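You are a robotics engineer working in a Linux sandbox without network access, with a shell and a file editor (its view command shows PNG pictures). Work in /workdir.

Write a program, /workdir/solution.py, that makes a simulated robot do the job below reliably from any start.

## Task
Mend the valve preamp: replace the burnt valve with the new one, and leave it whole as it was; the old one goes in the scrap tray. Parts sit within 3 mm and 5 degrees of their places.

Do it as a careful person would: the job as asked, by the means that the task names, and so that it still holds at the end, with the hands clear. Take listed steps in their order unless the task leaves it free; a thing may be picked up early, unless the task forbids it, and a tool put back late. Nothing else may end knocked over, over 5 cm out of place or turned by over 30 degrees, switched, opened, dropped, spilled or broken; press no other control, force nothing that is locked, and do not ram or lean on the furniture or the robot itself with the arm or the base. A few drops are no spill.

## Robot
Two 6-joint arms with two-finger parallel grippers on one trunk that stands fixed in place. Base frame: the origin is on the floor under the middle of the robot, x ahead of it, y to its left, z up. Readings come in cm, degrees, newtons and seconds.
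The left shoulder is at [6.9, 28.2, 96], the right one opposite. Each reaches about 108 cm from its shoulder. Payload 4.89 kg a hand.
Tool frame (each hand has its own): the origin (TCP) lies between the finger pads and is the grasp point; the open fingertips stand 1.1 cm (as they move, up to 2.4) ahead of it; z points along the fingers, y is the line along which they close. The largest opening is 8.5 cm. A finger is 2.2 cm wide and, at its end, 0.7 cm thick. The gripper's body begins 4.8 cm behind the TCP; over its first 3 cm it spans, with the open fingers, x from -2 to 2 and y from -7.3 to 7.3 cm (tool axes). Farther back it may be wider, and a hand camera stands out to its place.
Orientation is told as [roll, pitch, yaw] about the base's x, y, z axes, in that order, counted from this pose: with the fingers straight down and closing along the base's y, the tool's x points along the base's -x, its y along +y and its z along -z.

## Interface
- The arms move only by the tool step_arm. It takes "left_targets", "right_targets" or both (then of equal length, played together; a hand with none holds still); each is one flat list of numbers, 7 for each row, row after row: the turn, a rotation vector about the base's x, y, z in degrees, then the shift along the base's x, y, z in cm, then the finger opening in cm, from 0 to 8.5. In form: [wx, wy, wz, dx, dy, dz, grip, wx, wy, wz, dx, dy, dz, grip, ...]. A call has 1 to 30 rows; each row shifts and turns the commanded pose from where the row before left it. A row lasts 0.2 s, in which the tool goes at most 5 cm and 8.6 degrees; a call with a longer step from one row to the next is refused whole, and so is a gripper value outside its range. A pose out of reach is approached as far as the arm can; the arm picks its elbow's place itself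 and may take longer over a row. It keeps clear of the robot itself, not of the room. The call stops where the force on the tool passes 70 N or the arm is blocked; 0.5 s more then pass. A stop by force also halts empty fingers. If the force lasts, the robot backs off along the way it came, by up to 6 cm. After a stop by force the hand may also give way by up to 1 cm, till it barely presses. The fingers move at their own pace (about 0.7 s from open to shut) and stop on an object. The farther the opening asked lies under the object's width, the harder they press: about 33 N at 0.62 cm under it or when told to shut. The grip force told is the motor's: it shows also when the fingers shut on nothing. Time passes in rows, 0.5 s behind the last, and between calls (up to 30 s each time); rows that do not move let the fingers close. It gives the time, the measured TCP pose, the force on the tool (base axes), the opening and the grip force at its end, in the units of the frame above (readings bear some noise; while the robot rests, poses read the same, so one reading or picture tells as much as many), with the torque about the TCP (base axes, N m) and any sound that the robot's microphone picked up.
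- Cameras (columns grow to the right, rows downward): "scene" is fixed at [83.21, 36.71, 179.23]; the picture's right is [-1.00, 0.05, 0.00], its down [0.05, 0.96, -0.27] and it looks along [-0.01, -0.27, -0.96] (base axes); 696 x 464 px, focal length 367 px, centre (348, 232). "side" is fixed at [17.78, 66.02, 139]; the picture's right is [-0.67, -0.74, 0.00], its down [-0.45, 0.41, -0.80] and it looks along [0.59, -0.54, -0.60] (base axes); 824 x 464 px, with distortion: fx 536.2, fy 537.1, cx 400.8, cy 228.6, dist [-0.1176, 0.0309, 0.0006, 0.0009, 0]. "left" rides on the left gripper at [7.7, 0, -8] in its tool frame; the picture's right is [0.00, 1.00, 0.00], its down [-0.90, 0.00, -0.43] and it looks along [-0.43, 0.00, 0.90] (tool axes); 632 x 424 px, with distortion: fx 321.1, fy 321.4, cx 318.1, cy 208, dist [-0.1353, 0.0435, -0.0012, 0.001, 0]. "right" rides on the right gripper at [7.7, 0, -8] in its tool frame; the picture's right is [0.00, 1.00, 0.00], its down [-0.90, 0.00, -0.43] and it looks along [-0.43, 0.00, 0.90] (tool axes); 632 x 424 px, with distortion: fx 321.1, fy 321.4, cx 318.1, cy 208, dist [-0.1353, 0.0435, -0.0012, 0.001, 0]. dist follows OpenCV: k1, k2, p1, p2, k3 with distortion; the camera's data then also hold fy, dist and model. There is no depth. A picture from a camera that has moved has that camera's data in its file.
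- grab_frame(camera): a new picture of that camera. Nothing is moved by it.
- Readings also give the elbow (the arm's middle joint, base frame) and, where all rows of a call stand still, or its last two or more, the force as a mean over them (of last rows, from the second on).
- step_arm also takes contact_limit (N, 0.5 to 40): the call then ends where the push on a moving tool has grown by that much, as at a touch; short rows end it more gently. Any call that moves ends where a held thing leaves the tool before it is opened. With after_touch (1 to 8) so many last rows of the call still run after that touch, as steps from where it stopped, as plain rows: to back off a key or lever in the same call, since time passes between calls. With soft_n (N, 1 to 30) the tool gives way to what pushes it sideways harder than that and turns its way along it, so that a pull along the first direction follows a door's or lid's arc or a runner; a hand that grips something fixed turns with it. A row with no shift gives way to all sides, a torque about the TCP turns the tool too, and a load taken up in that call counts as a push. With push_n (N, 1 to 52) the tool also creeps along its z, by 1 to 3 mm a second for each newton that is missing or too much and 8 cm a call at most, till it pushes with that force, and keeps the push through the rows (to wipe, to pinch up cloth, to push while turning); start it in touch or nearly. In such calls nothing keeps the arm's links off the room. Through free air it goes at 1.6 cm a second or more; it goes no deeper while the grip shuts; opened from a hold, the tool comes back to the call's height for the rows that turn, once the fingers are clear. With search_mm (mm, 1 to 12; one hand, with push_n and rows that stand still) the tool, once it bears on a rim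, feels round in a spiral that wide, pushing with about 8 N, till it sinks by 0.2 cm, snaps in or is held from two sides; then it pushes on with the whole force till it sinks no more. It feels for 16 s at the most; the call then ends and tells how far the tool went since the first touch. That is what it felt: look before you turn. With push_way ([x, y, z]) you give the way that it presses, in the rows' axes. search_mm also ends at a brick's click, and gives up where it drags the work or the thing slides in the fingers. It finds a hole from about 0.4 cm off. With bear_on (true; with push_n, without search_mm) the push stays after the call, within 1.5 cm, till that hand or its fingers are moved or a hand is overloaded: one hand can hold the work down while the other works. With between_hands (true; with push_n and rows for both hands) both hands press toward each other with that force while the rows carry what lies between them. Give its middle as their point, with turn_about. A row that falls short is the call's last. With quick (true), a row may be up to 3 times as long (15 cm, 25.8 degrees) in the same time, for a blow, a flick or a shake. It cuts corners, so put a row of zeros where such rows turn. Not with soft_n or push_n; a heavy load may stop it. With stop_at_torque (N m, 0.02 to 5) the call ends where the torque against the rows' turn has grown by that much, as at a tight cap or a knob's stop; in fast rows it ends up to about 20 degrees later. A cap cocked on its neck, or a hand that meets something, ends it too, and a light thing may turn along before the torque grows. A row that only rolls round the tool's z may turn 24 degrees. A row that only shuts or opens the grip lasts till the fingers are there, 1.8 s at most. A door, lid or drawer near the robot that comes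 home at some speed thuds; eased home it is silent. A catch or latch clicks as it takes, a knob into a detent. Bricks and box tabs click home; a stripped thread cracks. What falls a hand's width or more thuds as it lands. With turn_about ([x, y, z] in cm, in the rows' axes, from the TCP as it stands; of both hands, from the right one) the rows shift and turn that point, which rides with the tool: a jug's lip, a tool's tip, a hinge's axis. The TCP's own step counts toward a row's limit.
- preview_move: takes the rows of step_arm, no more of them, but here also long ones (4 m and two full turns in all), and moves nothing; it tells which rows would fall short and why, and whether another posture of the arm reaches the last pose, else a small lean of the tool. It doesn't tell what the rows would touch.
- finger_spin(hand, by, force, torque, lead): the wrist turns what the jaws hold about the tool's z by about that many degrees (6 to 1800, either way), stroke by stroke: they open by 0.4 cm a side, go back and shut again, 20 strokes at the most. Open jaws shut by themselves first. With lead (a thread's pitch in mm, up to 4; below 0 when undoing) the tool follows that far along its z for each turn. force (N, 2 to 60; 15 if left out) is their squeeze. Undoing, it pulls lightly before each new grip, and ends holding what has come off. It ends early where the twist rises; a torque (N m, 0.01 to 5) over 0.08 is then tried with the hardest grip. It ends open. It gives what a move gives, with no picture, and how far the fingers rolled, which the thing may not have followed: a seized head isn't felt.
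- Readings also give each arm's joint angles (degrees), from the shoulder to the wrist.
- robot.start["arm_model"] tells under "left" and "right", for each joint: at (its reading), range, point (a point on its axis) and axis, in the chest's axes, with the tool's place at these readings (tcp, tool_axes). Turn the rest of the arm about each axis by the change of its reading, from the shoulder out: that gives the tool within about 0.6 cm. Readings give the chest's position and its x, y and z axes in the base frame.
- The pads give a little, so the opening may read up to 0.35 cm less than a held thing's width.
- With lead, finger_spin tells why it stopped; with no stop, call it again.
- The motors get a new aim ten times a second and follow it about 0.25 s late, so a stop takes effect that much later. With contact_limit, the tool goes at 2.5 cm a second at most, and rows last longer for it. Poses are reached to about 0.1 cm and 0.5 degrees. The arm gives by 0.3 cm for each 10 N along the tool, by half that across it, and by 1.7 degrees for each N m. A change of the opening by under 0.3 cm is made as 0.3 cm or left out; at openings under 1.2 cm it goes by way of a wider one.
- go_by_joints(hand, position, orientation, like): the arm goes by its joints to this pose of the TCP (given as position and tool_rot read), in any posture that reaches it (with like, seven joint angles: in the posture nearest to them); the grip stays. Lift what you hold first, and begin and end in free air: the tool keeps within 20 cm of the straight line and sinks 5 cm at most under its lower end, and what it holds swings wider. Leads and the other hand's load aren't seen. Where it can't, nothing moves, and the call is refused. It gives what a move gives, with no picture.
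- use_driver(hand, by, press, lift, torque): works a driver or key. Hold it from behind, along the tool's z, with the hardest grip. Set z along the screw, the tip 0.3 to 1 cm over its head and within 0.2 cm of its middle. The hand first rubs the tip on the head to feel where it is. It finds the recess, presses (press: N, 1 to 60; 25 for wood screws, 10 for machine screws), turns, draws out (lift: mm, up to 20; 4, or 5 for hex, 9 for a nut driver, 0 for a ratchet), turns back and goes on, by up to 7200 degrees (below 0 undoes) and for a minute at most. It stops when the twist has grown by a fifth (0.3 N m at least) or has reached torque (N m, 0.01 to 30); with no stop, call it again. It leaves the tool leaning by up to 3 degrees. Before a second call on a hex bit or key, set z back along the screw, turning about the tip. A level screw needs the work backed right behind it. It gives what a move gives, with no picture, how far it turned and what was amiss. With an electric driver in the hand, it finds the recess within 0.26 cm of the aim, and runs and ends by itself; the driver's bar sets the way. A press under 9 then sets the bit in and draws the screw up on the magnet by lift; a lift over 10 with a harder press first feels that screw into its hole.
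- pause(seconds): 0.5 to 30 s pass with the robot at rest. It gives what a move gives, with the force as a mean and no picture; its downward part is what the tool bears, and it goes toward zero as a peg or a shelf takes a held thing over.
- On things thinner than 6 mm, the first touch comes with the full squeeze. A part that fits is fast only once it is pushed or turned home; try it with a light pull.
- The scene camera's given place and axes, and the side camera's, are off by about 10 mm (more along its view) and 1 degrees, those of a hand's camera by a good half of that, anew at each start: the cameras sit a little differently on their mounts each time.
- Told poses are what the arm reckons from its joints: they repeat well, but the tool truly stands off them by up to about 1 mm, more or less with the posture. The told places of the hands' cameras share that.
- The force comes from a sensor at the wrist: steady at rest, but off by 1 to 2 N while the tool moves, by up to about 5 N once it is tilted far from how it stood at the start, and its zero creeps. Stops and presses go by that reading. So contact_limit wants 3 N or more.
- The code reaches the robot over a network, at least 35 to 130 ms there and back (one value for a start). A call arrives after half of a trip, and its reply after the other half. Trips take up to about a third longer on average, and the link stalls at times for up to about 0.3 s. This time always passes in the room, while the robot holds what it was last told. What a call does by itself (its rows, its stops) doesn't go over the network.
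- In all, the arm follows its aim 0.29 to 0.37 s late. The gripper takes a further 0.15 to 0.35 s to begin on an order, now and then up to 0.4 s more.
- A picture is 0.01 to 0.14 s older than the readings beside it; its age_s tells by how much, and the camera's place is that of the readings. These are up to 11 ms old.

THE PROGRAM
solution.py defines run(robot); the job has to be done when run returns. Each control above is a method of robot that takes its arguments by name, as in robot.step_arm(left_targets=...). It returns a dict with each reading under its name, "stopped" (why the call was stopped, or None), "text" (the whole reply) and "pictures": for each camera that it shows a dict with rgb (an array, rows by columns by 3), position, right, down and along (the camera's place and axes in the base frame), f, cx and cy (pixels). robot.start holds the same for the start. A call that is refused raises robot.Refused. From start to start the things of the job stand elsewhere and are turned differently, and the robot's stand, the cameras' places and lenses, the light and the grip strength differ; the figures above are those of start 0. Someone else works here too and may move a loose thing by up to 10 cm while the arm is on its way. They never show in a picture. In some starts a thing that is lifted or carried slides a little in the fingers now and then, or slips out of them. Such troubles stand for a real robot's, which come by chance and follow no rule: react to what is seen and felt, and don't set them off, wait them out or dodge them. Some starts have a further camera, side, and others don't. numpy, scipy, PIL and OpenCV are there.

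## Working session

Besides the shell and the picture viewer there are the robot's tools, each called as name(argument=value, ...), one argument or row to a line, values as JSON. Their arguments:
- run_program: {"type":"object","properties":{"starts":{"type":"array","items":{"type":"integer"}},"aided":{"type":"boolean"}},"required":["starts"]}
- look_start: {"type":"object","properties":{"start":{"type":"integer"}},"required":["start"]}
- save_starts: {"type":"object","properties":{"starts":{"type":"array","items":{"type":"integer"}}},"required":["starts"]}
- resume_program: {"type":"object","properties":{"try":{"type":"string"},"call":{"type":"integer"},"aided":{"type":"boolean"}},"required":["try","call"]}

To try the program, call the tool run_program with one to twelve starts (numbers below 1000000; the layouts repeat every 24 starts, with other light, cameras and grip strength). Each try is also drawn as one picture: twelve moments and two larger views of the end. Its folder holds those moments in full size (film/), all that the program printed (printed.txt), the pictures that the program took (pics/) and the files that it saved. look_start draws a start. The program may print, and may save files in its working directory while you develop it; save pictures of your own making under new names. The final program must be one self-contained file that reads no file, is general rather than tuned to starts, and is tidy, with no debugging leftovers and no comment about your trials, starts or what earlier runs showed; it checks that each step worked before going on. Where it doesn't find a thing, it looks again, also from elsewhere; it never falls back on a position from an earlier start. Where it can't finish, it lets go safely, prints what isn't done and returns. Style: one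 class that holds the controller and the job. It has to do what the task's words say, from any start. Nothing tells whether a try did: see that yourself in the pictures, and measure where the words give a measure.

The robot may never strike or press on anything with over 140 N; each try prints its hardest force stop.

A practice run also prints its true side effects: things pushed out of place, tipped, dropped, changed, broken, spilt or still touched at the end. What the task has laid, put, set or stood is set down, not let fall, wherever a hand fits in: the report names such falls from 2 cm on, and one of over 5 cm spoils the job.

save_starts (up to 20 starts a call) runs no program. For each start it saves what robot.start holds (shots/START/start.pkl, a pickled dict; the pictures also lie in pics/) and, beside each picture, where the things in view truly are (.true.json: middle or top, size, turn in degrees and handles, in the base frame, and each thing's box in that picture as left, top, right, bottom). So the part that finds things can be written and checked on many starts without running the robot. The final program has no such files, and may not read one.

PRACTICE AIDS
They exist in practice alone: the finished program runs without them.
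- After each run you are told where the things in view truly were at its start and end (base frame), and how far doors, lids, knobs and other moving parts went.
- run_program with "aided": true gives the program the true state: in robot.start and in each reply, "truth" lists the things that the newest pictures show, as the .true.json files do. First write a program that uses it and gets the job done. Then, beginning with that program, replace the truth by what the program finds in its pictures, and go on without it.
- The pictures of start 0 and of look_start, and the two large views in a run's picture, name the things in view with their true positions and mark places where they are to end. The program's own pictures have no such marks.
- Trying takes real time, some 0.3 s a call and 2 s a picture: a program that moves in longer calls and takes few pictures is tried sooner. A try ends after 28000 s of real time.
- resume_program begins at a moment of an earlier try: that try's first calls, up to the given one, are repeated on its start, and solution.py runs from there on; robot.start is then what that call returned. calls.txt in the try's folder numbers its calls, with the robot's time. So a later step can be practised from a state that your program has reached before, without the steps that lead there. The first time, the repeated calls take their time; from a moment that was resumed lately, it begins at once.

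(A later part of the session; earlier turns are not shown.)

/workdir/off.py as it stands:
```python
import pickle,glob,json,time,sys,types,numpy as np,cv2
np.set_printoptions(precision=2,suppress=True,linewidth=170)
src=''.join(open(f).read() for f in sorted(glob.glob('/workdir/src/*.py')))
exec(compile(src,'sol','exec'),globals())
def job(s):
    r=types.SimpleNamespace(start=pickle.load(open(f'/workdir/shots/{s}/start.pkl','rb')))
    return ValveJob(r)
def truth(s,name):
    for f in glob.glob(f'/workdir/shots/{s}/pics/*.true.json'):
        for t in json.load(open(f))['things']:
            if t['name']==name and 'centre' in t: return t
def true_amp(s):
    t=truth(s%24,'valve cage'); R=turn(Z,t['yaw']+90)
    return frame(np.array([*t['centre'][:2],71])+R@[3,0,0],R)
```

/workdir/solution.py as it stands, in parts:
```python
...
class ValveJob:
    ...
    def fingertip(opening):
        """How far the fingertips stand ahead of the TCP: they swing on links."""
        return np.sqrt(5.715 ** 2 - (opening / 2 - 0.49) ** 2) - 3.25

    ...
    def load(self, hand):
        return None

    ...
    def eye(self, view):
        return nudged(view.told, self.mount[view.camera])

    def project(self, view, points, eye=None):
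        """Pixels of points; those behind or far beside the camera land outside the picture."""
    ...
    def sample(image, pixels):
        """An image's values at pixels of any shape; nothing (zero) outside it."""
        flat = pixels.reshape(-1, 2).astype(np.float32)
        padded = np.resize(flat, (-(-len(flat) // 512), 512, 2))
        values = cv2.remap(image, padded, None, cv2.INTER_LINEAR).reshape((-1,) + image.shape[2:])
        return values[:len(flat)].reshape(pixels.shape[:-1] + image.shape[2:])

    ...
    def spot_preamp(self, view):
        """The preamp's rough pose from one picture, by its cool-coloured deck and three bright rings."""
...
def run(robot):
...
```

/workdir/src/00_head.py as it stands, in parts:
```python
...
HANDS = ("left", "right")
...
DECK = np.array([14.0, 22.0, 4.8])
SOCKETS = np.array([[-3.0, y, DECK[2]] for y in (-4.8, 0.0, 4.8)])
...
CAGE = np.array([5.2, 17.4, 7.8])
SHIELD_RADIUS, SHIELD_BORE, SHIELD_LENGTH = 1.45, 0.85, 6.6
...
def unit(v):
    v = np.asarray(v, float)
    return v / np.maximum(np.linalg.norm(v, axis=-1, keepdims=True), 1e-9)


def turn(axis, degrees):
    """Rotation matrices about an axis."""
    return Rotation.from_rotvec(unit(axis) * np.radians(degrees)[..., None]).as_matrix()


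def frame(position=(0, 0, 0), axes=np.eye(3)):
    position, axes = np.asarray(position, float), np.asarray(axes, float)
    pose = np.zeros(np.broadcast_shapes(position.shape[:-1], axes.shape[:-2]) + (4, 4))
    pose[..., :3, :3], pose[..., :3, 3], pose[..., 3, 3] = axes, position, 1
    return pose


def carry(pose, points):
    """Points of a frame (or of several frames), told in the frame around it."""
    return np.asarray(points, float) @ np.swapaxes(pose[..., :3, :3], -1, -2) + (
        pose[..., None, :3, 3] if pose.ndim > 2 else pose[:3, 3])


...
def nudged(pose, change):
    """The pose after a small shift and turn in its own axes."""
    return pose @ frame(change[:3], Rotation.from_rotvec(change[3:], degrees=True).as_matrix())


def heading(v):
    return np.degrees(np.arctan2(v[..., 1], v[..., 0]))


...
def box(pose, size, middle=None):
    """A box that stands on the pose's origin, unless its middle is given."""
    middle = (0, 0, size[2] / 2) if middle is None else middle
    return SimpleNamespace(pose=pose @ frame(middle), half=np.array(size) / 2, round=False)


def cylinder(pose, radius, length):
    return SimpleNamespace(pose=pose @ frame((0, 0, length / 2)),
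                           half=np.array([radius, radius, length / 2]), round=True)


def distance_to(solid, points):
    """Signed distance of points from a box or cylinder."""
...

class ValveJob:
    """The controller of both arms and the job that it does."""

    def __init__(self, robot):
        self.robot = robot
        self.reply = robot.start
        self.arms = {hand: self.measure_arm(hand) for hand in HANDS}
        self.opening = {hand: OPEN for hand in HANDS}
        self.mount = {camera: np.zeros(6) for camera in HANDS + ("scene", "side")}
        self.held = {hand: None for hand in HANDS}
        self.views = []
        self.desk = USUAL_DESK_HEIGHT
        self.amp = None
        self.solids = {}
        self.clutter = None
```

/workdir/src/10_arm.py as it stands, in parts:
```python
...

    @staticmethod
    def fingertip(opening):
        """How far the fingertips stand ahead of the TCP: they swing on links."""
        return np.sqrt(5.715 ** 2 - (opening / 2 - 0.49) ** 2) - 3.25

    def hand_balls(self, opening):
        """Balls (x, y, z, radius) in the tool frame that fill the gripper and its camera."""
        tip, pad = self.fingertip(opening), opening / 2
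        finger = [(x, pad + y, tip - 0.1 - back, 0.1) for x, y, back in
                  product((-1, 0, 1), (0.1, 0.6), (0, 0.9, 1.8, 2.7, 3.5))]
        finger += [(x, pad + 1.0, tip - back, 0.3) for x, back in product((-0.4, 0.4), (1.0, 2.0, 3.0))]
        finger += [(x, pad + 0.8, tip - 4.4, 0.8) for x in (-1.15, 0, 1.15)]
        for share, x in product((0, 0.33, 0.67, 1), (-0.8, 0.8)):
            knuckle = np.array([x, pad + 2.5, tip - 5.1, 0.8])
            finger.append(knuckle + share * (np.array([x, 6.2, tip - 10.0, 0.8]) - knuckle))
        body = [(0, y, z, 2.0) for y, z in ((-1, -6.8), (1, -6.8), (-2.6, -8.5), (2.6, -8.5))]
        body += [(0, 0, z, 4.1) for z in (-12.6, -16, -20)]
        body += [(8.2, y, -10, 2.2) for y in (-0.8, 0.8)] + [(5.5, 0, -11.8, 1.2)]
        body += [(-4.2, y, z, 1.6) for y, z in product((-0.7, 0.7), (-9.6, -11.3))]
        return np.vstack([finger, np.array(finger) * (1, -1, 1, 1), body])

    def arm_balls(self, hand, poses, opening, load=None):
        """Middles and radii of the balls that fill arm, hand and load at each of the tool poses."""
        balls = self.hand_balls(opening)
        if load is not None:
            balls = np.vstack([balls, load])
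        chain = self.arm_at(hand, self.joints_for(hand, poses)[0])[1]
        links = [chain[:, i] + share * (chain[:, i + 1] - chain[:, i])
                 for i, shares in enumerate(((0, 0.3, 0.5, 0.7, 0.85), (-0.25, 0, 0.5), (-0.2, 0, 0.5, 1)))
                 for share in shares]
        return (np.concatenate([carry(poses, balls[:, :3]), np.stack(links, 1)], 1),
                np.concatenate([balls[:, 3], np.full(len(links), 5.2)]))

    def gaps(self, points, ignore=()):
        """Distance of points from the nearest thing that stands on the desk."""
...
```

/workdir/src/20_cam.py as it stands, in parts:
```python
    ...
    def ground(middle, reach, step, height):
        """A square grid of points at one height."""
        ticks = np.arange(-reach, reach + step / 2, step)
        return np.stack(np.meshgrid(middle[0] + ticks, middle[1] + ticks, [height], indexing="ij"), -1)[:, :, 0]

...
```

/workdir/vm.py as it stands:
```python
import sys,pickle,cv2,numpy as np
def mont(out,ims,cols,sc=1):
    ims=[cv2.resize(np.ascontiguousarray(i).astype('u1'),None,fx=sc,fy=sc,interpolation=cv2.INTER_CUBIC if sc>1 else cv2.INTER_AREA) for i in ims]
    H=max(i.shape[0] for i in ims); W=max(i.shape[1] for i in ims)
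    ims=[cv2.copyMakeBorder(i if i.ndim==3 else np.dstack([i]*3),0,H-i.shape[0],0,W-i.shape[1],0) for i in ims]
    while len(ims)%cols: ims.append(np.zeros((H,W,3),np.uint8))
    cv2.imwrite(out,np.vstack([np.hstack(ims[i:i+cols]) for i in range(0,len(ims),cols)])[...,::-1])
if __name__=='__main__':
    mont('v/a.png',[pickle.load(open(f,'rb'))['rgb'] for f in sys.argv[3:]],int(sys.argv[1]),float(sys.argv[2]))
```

```bash
cd /workdir
cat >> off.py <<'E'
from vm import mont
RUNS={int(d.split('start')[1]):d for d in sorted(glob.glob('/workdir/runs/00[789]_start*'))}
def loadv(f):
    v=types.SimpleNamespace(**pickle.load(open(f,'rb'))); v.rgb=v.rgb.astype('f4'); return v
def views(s,tag='survey'): return [loadv(f) for f in sorted(glob.glob(RUNS[s]+f'/v*_{tag}.pkl'))]
def draw(j,v,pts,col=(0,255,0),sc=1,im=None):
    im=cv2.resize(v.rgb.astype('u1'),None,fx=sc,fy=sc,interpolation=cv2.INTER_CUBIC) if im is None else im
    for p in (j.project(v,pts).reshape(-1,2)+.5)*sc-.5:
        if 0<=p[0]<im.shape[1]-1 and 0<=p[1]<im.shape[0]-1: im[int(round(p[1])),int(round(p[0]))]=col
    return im
E
cat > src/25_fit.py <<'E'

    # ------------------------------------------------------------------ fitting outlines

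    def behind_fingers(self, view, points):
        """Which points the camera's own fingers or palm hide."""
        if view.tool is None:
            return np.zeros(points.shape[:-1], bool)
        tip, pad = self.fingertip(view.opening), view.opening / 2
        covered = np.zeros(view.rgb.shape[:2], np.uint8)
        for side in (-1, 1):
            for xs, ys, zs in (((-1.2, 1.2), (pad - 0.1, pad + 1.4), (tip + 0.15, tip - 4)),
                               ((-2, 2.1), (pad - 0.15, pad + 3.4), (tip - 3.5, tip - 6.5)),
                               ((-2, 2.1), (0, pad + 1), (-4.6, -7))):
                corners = carry(view.tool, np.array(list(product(xs, ys, zs))) * (1, side, 1))
                cv2.fillConvexPoly(covered, cv2.convexHull(self.project(view, corners).astype(np.int32)), 1)
        return self.sample(cv2.dilate(covered, np.ones((5, 5))), self.project(view, points)) > 0

    def in_sight(self, view, points, solids=(), margin=4):
        pixels = self.project(view, points)
        seen = np.all((pixels > margin) & (pixels < np.array(view.rgb.shape[1::-1]) - 1 - margin), axis=-1)
        seen &= ~self.behind_fingers(view, points)
        if solids:
            back = unit(self.eye(view)[:3, 3] - points[seen])
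            rays = points[seen] + np.geomspace(0.25, 16, 22)[:, None, None] * back
            seen[seen] = np.min([distance_to(solid, rays).min(axis=0) for solid in solids], axis=0) > -0.03
        return seen

    def contour(self, view, outline, pose):
        """Where an outline's points lie for this camera: rounded edges bulge toward their rim."""
        points = carry(pose, outline[:, :3])
        along, outward = outline[:, 3:6] @ pose[:3, :3].T, outline[:, 6:9] @ pose[:3, :3].T
        across = unit(np.cross(along, points - self.eye(view)[:3, 3]))
        across *= np.where(np.sum(across * outward, axis=1) < 0, -1, 1)[:, None]
        return points + outline[:, 9:] * across, along

    def match_edges(self, view, points, along, reach):
        """For each point: the nearest strong edge across its line, that line's normal, the edge's strength."""
        pixels = self.project(view, points)
        ahead = unit(self.project(view, points + 0.01 * along) - pixels)
        normal = ahead[:, ::-1] * (1, -1)
        steps = np.arange(-reach - 1, reach + 1.01, 0.5)
        comb = (pixels[:, None, None] + steps[:, None, None] * normal[:, None, None]
                + np.arange(-2, 3)[:, None] * ahead[:, None, None])
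        tone = np.sqrt(self.sample(view.rgb, comb).mean(axis=2) + 4)
        change = tone[:, 2:] - tone[:, :-2]
        grey = change.mean(axis=2, keepdims=True)
        strength = np.sqrt(grey[..., 0] ** 2 + 3 * np.sum((change - grey) ** 2, axis=2))
        steps = steps[1:-1]
        peaks = (strength[:, 1:-1] >= strength[:, :-2]) & (strength[:, 1:-1] >= strength[:, 2:])
        merit = peaks * np.sqrt(strength[:, 1:-1]) * np.exp(-0.5 * (steps[1:-1] / (0.8 * reach)) ** 2)
        best, row = np.argmax(merit, axis=1) + 1, np.arange(len(points))
        before, at, after = (strength[row, best + i] for i in (-1, 0, 1))
        offset = steps[best] + 0.25 * (after - before) / np.maximum(2 * at - before - after, 1e-6)
        weight = np.clip((at - 0.12) / 0.5, 0, 1) * peaks.any(axis=1)
        return pixels + np.clip(offset, -reach, reach)[:, None] * normal, normal, weight

    def fit(self, views, outline, pose, free, reaches, solids=lambda pose: (), calibrate=()):
        """Move a thing, and the named cameras on their mounts, till its outline lies on edges in the views.

        free tells how far the pose may be off in each of its six directions.
        Gives the pose and the share of the outline that found an edge."""
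        free = np.asarray(free, float)
        loose, start, change, share = np.flatnonzero(free), pose, np.zeros(6), 0.0
        for reach in reaches:
            matches = []
            for view in views:
                points, along = self.contour(view, outline, pose)
                seen = self.in_sight(view, points, solids(pose))
                if seen.any():
                    matches.append((view, carry(np.linalg.inv(pose), points[seen]),
                                    *self.match_edges(view, points[seen], along[seen], reach)))
            if not matches:
                return pose, 0.0

            def misfit(values):
                change[loose] = values[:len(loose)]
                self.mount.update(zip(calibrate, values[len(loose):].reshape(-1, 6).copy()))
                moved = nudged(start, change)
                return np.concatenate(
                    [weight * np.sum((self.project(view, carry(moved, points)) - found) * normal, axis=1)
                     for view, points, found, normal, weight in matches]
                    + [0.3 * change[loose] / free[loose]] + [0.3 * self.mount[camera] for camera in calibrate])

            guess = np.concatenate([change[loose]] + [self.mount[camera] for camera in calibrate])
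            result = least_squares(misfit, guess, loss="cauchy", f_scale=0.15 + 0.15 * reach, max_nfev=15)
            weights = np.concatenate([match[4] for match in matches])
            errors = np.abs(misfit(result.x)[:len(weights)])
            share = np.mean((weights > 0.3) & (errors < weights))
            pose = nudged(start, change)
        return pose, share
E
python3 - <<'E'
p='/workdir/src/00_head.py'; s=open(p).read()
s=s.replace('''class ValveJob:''','''def edge(a, b, outward=Z, rounding=0.0, step=0.4):
    """Outline rows (point, direction, outward, rounding) along a straight edge."""
    a, b = np.asarray(a, float), np.asarray(b, float)
    count = max(2, int(np.linalg.norm(b - a) / step))
    return np.array([[*(a + (i + 0.5) / count * (b - a)), *unit(b - a), *outward, rounding] for i in range(count)])


def circle(middle, radius, count=36):
    """Outline rows round a level circle."""
    spokes = turn(Z, np.arange(count) * 360 / count) @ X
    return np.hstack([middle + radius * spokes, np.cross(Z, spokes), spokes, np.zeros((count, 1))])


def rectangle(middle, size, rounding=0.0, upward=1):
    """Outline rows round the top (or, with upward -1, the foot) of a box."""
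    half = np.array([size[0] / 2 - rounding, size[1] / 2 - rounding, 0])
    corners = [middle + half * (x, y, 0) - upward * rounding * Z for x, y in ((1, 1), (-1, 1), (-1, -1), (1, -1))]
    return np.vstack([edge(a, b, unit(np.cross(b - a, Z)) + upward * Z, rounding)
                      for a, b in zip(corners, corners[1:] + corners[:1])])


class ValveJob:''')
open(p,'w').write(s)
E
cat > t/t2.py <<'E'
from off import *
def solids(T): return [box(T,DECK-[.3,.3,.15]),box(T@frame(SOCKETS[1]),CAGE-[0,0,1.3]),box(T@frame((3.8,5.5,4.8)),(4.6,6.6,4.8)),box(T@frame((4,-2,4.8)),(3.4,3.6,3.4)),cylinder(T@frame((4.3,-8,4.8)),1.3,5)]
deck=np.vstack([rectangle(DECK[2]*Z,DECK,.15),rectangle(0*Z,DECK,.15,-1)])
cage=rectangle(SOCKETS[1]+CAGE[2]*Z,CAGE)
rings=np.vstack([circle(s+SHIELD_LENGTH*Z,r) for s in SOCKETS for r in (SHIELD_RADIUS,)])
out={}
for s in sorted(RUNS):
    j=job(s); V=views(s); t=time.time()
    sc,T=j.spot_preamp(V[2]); 
    T,sh=j.fit(V,np.vstack([deck,cage]),T,(2,2,1,0,0,3),(14,10,6,4),solids,HANDS)
    T,sh=j.fit(V,np.vstack([deck,cage,rings]),T,(2,2,1,0,0,3),(3,2,1.5),solids,HANDS)
    D=np.linalg.inv(true_amp(s))@T
    print(s,round(sh,2),D[:3,3],round(float(heading(D[:3,0])),2),j.mount['left'],j.mount['right'],round(time.time()-t,1))
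    out[s]=(T,j.mount)
pickle.dump(out,open('t/cal.pkl','wb'))
E
./py t/t2.py
```

```text
0 0.88 [-0.06  0.1   0.09] -0.27 [ 0.5  -0.08  0.85 -0.68 -0.53  0.43] [-0.41  0.71 -0.26  1.    0.63  0.92] 1.5
4 0.88 [0.04 0.02 0.11] 0.23 [ 0.47 -0.17 -1.11 -0.82 -0.49 -0.17] [-0.6  -0.27  0.2  -0.03  0.33 -0.36] 1.4
9 0.89 [-0.12 -0.08  0.05] -0.13 [ 0.29  0.04 -1.67 -0.26 -0.26 -0.3 ] [ 0.29  0.01  0.11  0.34  0.36 -0.39] 1.4
16 0.84 [-0.12 -0.01  0.22] 0.48 [-0.56  0.01  0.87  0.26  0.09 -0.99] [-0.02  0.19 -0.11 -0.43 -0.25 -0.14] 1.6
17 0.81 [-0.04  0.14  0.27] -0.16 [ 0.55  0.14 -0.32  0.25  0.07  0.02] [-0.27 -0.   -0.78  0.38  0.01  0.19] 1.5
18 0.82 [-0.05 -0.06 -0.04] 0.19 [ 0.06  0.23 -0.15 -0.32 -0.39 -0.49] [-0.46 -0.25  1.28 -0.03 -0.12  0.4 ] 1.5
19 0.86 [-0.03 -0.09  0.12] -0.46 [ 0.03  0.19 -0.37  0.05 -0.1   1.39] [-0.63  0.14 -0.08 -0.    0.02  0.27] 1.6
20 0.87 [-0.02  0.02  0.11] -0.25 [ 0.07 -0.2   0.46 -0.07 -0.13 -0.38] [ 0.42  0.17 -0.25 -0.11  0.41 -0.18] 1.6
21 0.85 [-0.12 -0.2   0.18] -0.04 [ 0.55 -0.19 -0.33  0.58  0.2  -0.15] [ 0.58  0.35 -0.46 -0.29 -0.99 -0.29] 1.7
22 0.89 [-0.1  -0.04  0.1 ] 0.35 [-0.41  0.14 -0.68 -0.65 -0.42 -0.79] [-0.13  0.02 -0.44  0.73  0.38  0.28] 1.6
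23 0.87 [-0.07 -0.08  0.15] 0.19 [ 0.44 -0.43 -1.41 -0.22  0.12 -0.12] [-0.23 -0.61 -0.06  0.12 -0.32 -0.19] 1.7
25 0.45 [-0.11 -0.    0.3 ] 179.75 [-0.68 -0.16  0.49 -0.64  0.73  0.32] [ 0.09 -0.68 -0.15 -1.01 -0.65 -0.01] 1.9
26 0.84 [-0.01 -0.04  0.11] 0.08 [ 0.31 -0.52  0.66  0.37 -0.15 -0.34] [ 0.44  0.08 -0.31  0.27  0.01  0.44] 1.3
27 0.65 [0.05 0.05 0.12] 0.89 [ 0.46 -0.31 -0.39 -0.25 -0.06  0.24] [-0.97  1.13 -1.1   1.86  1.71 -0.02] 1.6
29 0.86 [-0.1  -0.04  0.05] -0.07 [ 0.03  0.55  0.16 -0.03 -0.55  1.  ] [ 0.21  0.21 -0.83  0.47 -0.15 -0.25] 1.3
30 0.88 [-0.09  0.13  0.09] -0.37 [-0.1   0.26  0.48 -0.1  -0.12  1.03] [ 0.87 -0.31 -0.46 -0.39 -0.1   0.06] 1.5
31 0.85 [ 0.04 -0.17  0.1 ] -0.06 [ 0.62  0.67 -0.42 -0.    0.29  0.19] [-0.19 -0.18 -0.52  0.73  0.45 -0.02] 1.6
32 0.63 [-0.23 -0.1   0.22] -0.58 [-0.46  0.23  1.13 -0.18  0.09  0.27] [-0.12  1.39 -0.85  2.86  0.22  0.8 ] 1.8
34 0.88 [-0.06  0.05  0.08] -0.15 [ 0.13  0.35 -0.05  0.24  0.74  0.6 ] [ 0.07 -0.51 -0.77  0.5  -0.36  0.25] 1.5
35 0.87 [ 0.   -0.05  0.1 ] -0.16 [-0.28  0.02 -0.5  -0.24 -0.63 -0.48] [-0.63  0.56 -0.54 -0.23 -0.17  0.24] 1.6
36 0.9 [-0.01  0.04  0.1 ] -0.25 [ 0.52 -0.42  1.14  0.15 -0.19  0.1 ] [ 0.22 -0.26 -0.44  0.04  0.2   0.57] 1.3
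37 0.79 [-0.1   0.06  0.11] 0.19 [ 0.76  0.27  0.21 -0.01 -1.01 -0.62] [ 0.13 -0.15 -0.07 -0.35 -0.94 -0.16] 1.7
38 0.84 [0.07 0.06 0.12] -0.47 [-0.27  0.17 -0.87  0.49 -0.33  0.35] [-0.28 -0.1  -0.52 -0.09  0.33  1.34] 1.4
39 0.85 [-0.04  0.08  0.11] -0.07 [ 0.1   0.48 -0.23 -0.12 -0.24 -0.28] [ 0.16 -0.37 -0.32  0.62  0.22  0.37] 1.5
```

```bash
cd /workdir && python3 - <<'E'
p='/workdir/src/25_fit.py'; s=open(p).read()
a=s.index('    def match_edges'); b=s.index('    def fit(')
s=s[:a]+'''    @staticmethod
    def contrast(change):
        """The strength of a step in tone; a change of hue counts for more than one of brightness."""
        grey = change.mean(axis=-1, keepdims=True)
        return np.sqrt(grey[..., 0] ** 2 + 3 * np.sum((change - grey) ** 2, axis=-1))

    def best_slide(self, view, pixels, normal, slide):
        """The shift in the picture that lays most of an outline on edges."""
        tone = cv2.GaussianBlur(np.sqrt(view.rgb + 4), (0, 0), 1.2)
        shifts = self.ground((0, 0), slide, max(1.0, slide / 16), 0)[..., :2].reshape(-1, 1, 2)
        change = self.sample(tone, pixels + shifts + 1.5 * normal) - self.sample(tone, pixels + shifts - 1.5 * normal)
        return shifts[np.argmax(np.minimum(self.contrast(change), 1.0).sum(axis=1))]

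    def match_edges(self, view, points, along, reach, slide):
        """For each point: the nearest strong edge across its line, that line's normal, the edge's strength."""
        pixels = self.project(view, points)
        ahead = unit(self.project(view, points + 0.01 * along) - pixels)
        normal = ahead[:, ::-1] * (1, -1)
        if slide:
            pixels = pixels + self.best_slide(view, pixels, normal, slide)
        steps = np.arange(-reach - 1, reach + 1.01, 0.5)
        comb = (pixels[:, None, None] + steps[:, None, None] * normal[:, None, None]
                + np.arange(-2, 3)[:, None] * ahead[:, None, None])
        tone = np.sqrt(self.sample(view.rgb, comb).mean(axis=2) + 4)
        strength, steps = self.contrast(tone[:, 2:] - tone[:, :-2]), steps[1:-1]
        peaks = (strength[:, 1:-1] >= strength[:, :-2]) & (strength[:, 1:-1] >= strength[:, 2:])
        merit = peaks * np.sqrt(strength[:, 1:-1]) * np.exp(-0.5 * (steps[1:-1] / (0.8 * reach)) ** 2)
        best, row = np.argmax(merit, axis=1) + 1, np.arange(len(points))
        before, at, after = (strength[row, best + i] for i in (-1, 0, 1))
        offset = steps[best] + 0.25 * (after - before) / np.maximum(2 * at - before - after, 1e-6)
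        weight = np.clip((at - 0.12) / 0.5, 0, 1) * peaks.any(axis=1)
        return pixels + np.clip(offset, -reach, reach)[:, None] * normal, normal, weight

'''+s[b:]
s=s.replace("pose, free, reaches, solids","pose, free, rounds, solids").replace("for reach in reaches:","for slide, reach in rounds:").replace("along[seen], reach)))","along[seen], reach, slide)))")
s=s.replace('''six directions.
''','''six directions. Each round tells
        how many pixels the whole outline may slide, and how far each point then looks for its edge.
''')
s=s.replace("f_scale=0.15 + 0.15 * reach","f_scale=0.15 + 0.15 * reach + 0.1 * slide")
open(p,'w').write(s)
p='/workdir/t/t2.py'; s=open(p).read()
s=s.replace("sc,T=j.spot_preamp(V[2]); ","T=pickle.load(open(RUNS[s]+'/amp.pkl','rb')) if s not in (36,39) else true_amp(s)@frame((3,-3,0),turn(Z,4))")
s=s.replace("(14,10,6,4)","((56,6),(20,5),(6,4))").replace("(3,2,1.5)","((0,3),(0,2),(0,1.5))")
open(p,'w').write(s)
E
./py t/t2.py | cut -c1-130
cat > t/t3.py <<'E'
from off import *
C=pickle.load(open('t/cal.pkl','rb'))
acc={z:[] for z in (12.6,11.4,9.8,9.2,8.2)}
for s in RUNS:
    j=job(s); T,j.mount=C[s]
    for v in views(s):
        for z in acc:
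            g=carry(T,j.ground((0,0),12,.04,z)[110:490])
            acc[z].append(j.sample(v.rgb,j.project(v,g)).mean(2).astype('u1'))
ims=[]
for z in (12.6,9.8,9.2,8.2):
    im=np.dstack([np.clip(np.mean(acc[z],0)*1.9,0,255)]*3).astype('u1').copy()
    for y in range(-12,13):
        for x in range(-7,8): im[int((x+12)/.04+.5)-110,int((y+12)/.04+.5)]=(0,255,0)
    cv2.putText(im,str(z),(5,20),0,.6,(0,255,0)); ims.append(im)
mont('v/a.png',ims,2)
m=np.mean(acc[12.6],0); pickle.dump(m,open('t/top.pkl','wb'))
E
./py t/t3.py
```

```text
0 0.88 [-0.06  0.1   0.09] -0.27 [ 0.51 -0.08  0.85 -0.67 -0.54  0.43] [-0.41  0.71 -0.26  1.    0.63  0.92] 1.1
4 0.88 [0.05 0.02 0.11] 0.23 [ 0.47 -0.18 -1.11 -0.83 -0.49 -0.17] [-0.6  -0.27  0.21 -0.03  0.33 -0.36] 1.1
9 0.89 [-0.12 -0.08  0.06] -0.13 [ 0.3   0.04 -1.68 -0.26 -0.27 -0.3 ] [ 0.29  0.01  0.1   0.33  0.37 -0.39] 1.1
16 0.84 [-0.13 -0.01  0.23] 0.49 [-0.55  0.05  0.85  0.34  0.09 -1.  ] [-0.02  0.19 -0.11 -0.43 -0.25 -0.15] 1.1
17 0.81 [-0.04  0.14  0.26] -0.16 [ 0.53  0.15 -0.32  0.26  0.1   0.03] [-0.27 -0.01 -0.77  0.37  0.01  0.17] 1.1
18 0.82 [-0.05 -0.06 -0.05] 0.19 [ 0.05  0.21 -0.14 -0.37 -0.38 -0.47] [-0.46 -0.26  1.28 -0.05 -0.13  0.4 ] 1.3
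19 0.86 [-0.03 -0.09  0.12] -0.46 [ 0.03  0.2  -0.37  0.06 -0.1   1.39] [-0.63  0.14 -0.08 -0.01  0.02  0.27] 1.0
20 0.89 [-0.02  0.03  0.11] -0.29 [ 0.01 -0.19  0.45 -0.06 -0.06 -0.36] [ 0.42  0.17 -0.25 -0.11  0.41 -0.15] 1.2
21 0.85 [-0.12 -0.2   0.18] -0.04 [ 0.55 -0.19 -0.33  0.58  0.2  -0.15] [ 0.58  0.35 -0.46 -0.29 -0.99 -0.29] 1.1
22 0.89 [-0.1  -0.04  0.1 ] 0.36 [-0.41  0.14 -0.68 -0.65 -0.42 -0.8 ] [-0.13  0.02 -0.44  0.73  0.38  0.28] 1.2
23 0.86 [-0.07 -0.08  0.15] 0.18 [ 0.44 -0.43 -1.41 -0.22  0.12 -0.11] [-0.23 -0.61 -0.06  0.12 -0.32 -0.19] 1.2
25 0.84 [-0.09 -0.01  0.21] -0.19 [-0.74  0.1   0.58 -0.22  0.81  0.3 ] [-0.16  0.04  0.21  0.14 -0.23 -0.12] 1.2
26 0.84 [-0.01 -0.04  0.11] 0.08 [ 0.31 -0.52  0.67  0.37 -0.15 -0.34] [ 0.44  0.08 -0.31  0.28  0.01  0.44] 1.0
27 0.87 [-0.05  0.01  0.11] 0.05 [ 0.38 -0.2  -0.41 -0.1  -0.05  1.09] [-0.33  0.24  1.19  0.11 -0.25  0.02] 1.2
29 0.86 [-0.1  -0.04  0.05] -0.07 [ 0.03  0.55  0.17 -0.03 -0.56  1.  ] [ 0.21  0.21 -0.83  0.47 -0.15 -0.25] 1.0
30 0.75 [-0.12  0.1   0.05] -0.08 [ 0.45  0.88 -0.26  0.86 -1.12 -0.25] [ 0.91 -0.31 -0.43 -0.4  -0.12 -0.26] 1.3
31 0.85 [ 0.04 -0.17  0.1 ] -0.06 [ 0.62  0.67 -0.42 -0.    0.29  0.19] [-0.2  -0.18 -0.52  0.73  0.45 -0.02] 1.0
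32 0.87 [-0.09 -0.1   0.12] 0.12 [-0.58  0.15  1.33 -0.23  0.33 -0.36] [ 0.12 -0.26 -0.76  0.52  0.   -0.33] 1.1
34 0.88 [-0.06  0.05  0.08] -0.15 [ 0.13  0.36 -0.05  0.25  0.73  0.59] [ 0.07 -0.52 -0.77  0.49 -0.37  0.25] 1.1
35 0.87 [ 0.   -0.05  0.1 ] -0.16 [-0.28  0.01 -0.49 -0.24 -0.63 -0.48] [-0.63  0.56 -0.54 -0.24 -0.17  0.25] 1.1
36 0.9 [-0.01  0.04  0.1 ] -0.25 [ 0.51 -0.42  1.14  0.15 -0.19  0.1 ] [ 0.22 -0.26 -0.44  0.04  0.2   0.57] 1.2
37 0.79 [-0.09  0.06  0.11] 0.19 [ 0.75  0.26  0.22 -0.04 -0.98 -0.61] [ 0.13 -0.15 -0.07 -0.35 -0.94 -0.16] 1.2
38 0.84 [0.07 0.06 0.12] -0.47 [-0.27  0.17 -0.87  0.49 -0.33  0.35] [-0.28 -0.1  -0.51 -0.09  0.32  1.35] 1.1
39 0.85 [-0.04  0.08  0.11] -0.07 [ 0.1   0.47 -0.23 -0.13 -0.23 -0.29] [ 0.16 -0.37 -0.32  0.62  0.22  0.37] 1.2
```

View /workdir/v/a.png

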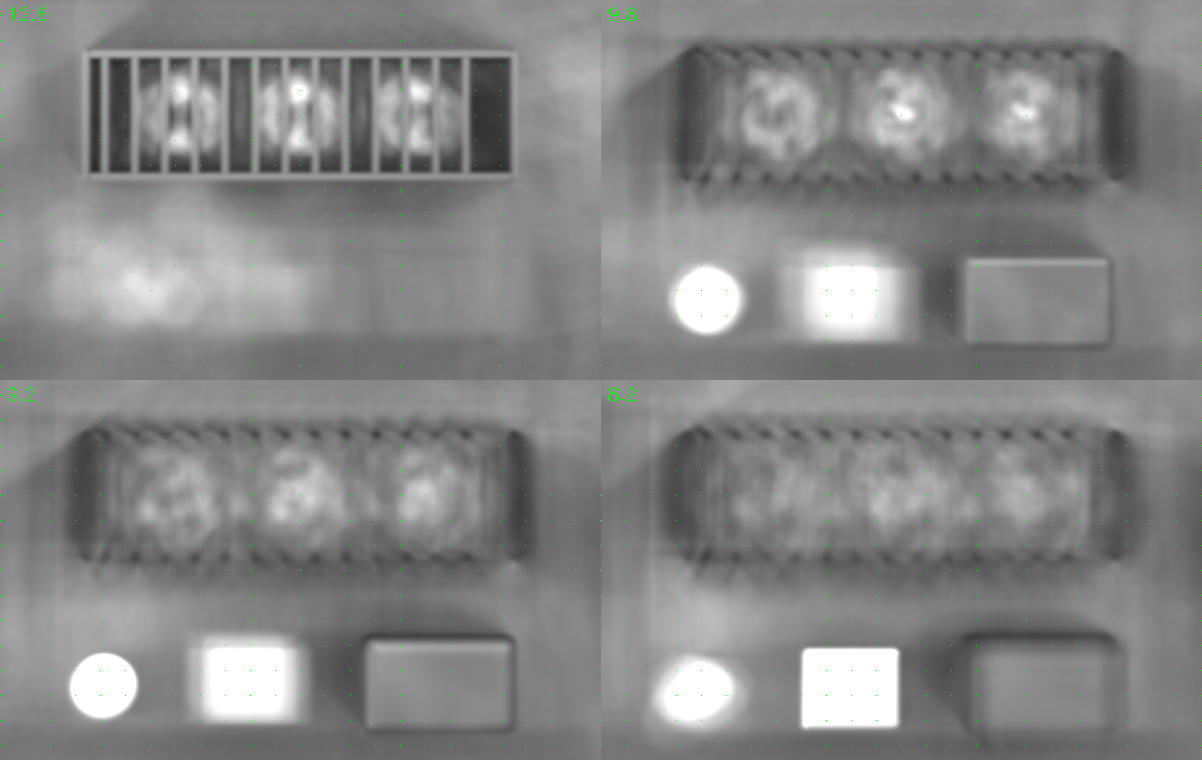

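```bash
cd /workdir && cat > t/t4.py <<'E'
from off import *
C=pickle.load(open('t/cal.pkl','rb'))
ims=[]
for s in (0,9,16,18,23,27,32,36):
    j=job(s); T,j.mount=C[s]
    V=views(s)
    for v in (V[2],V[8]):
        tip=j.fingertip(v.opening); pad=v.opening/2
        o=np.vstack([edge((x,sg*y,z),(x2,sg*y2,z2),step=.08) for sg in (-1,1) for (x,y,z),(x2,y2,z2) in (
            ((1.1,pad,tip),(1.1,pad,tip-3.75)),((1.1,pad+.65,tip),(1.1,pad+.65,tip-3.75)),((1.1,pad,tip),(-1.1,pad,tip)),((1.1,pad,tip),(1.1,pad+.65,tip)),((-1.1,pad,tip),(-1.1,pad,tip-3.75)))])
        v.rgb=255*(v.rgb/255)**.6
        im=draw(j,v,carry(v.tool,o[:,:3]),sc=2)
        c=j.project(v,carry(v.tool,np.array([[0,-pad,-.5],[0,pad,-.5]]))).astype(int)*2
        ims.append(np.hstack([np.pad(im,((0,200),(0,0),(0,0)))[y-120:y+120,x-85:x+85] for x,y in c]))
mont('v/a.png',ims[:12],4)
E
./py t/t4.py
```

```text
(no output)
```

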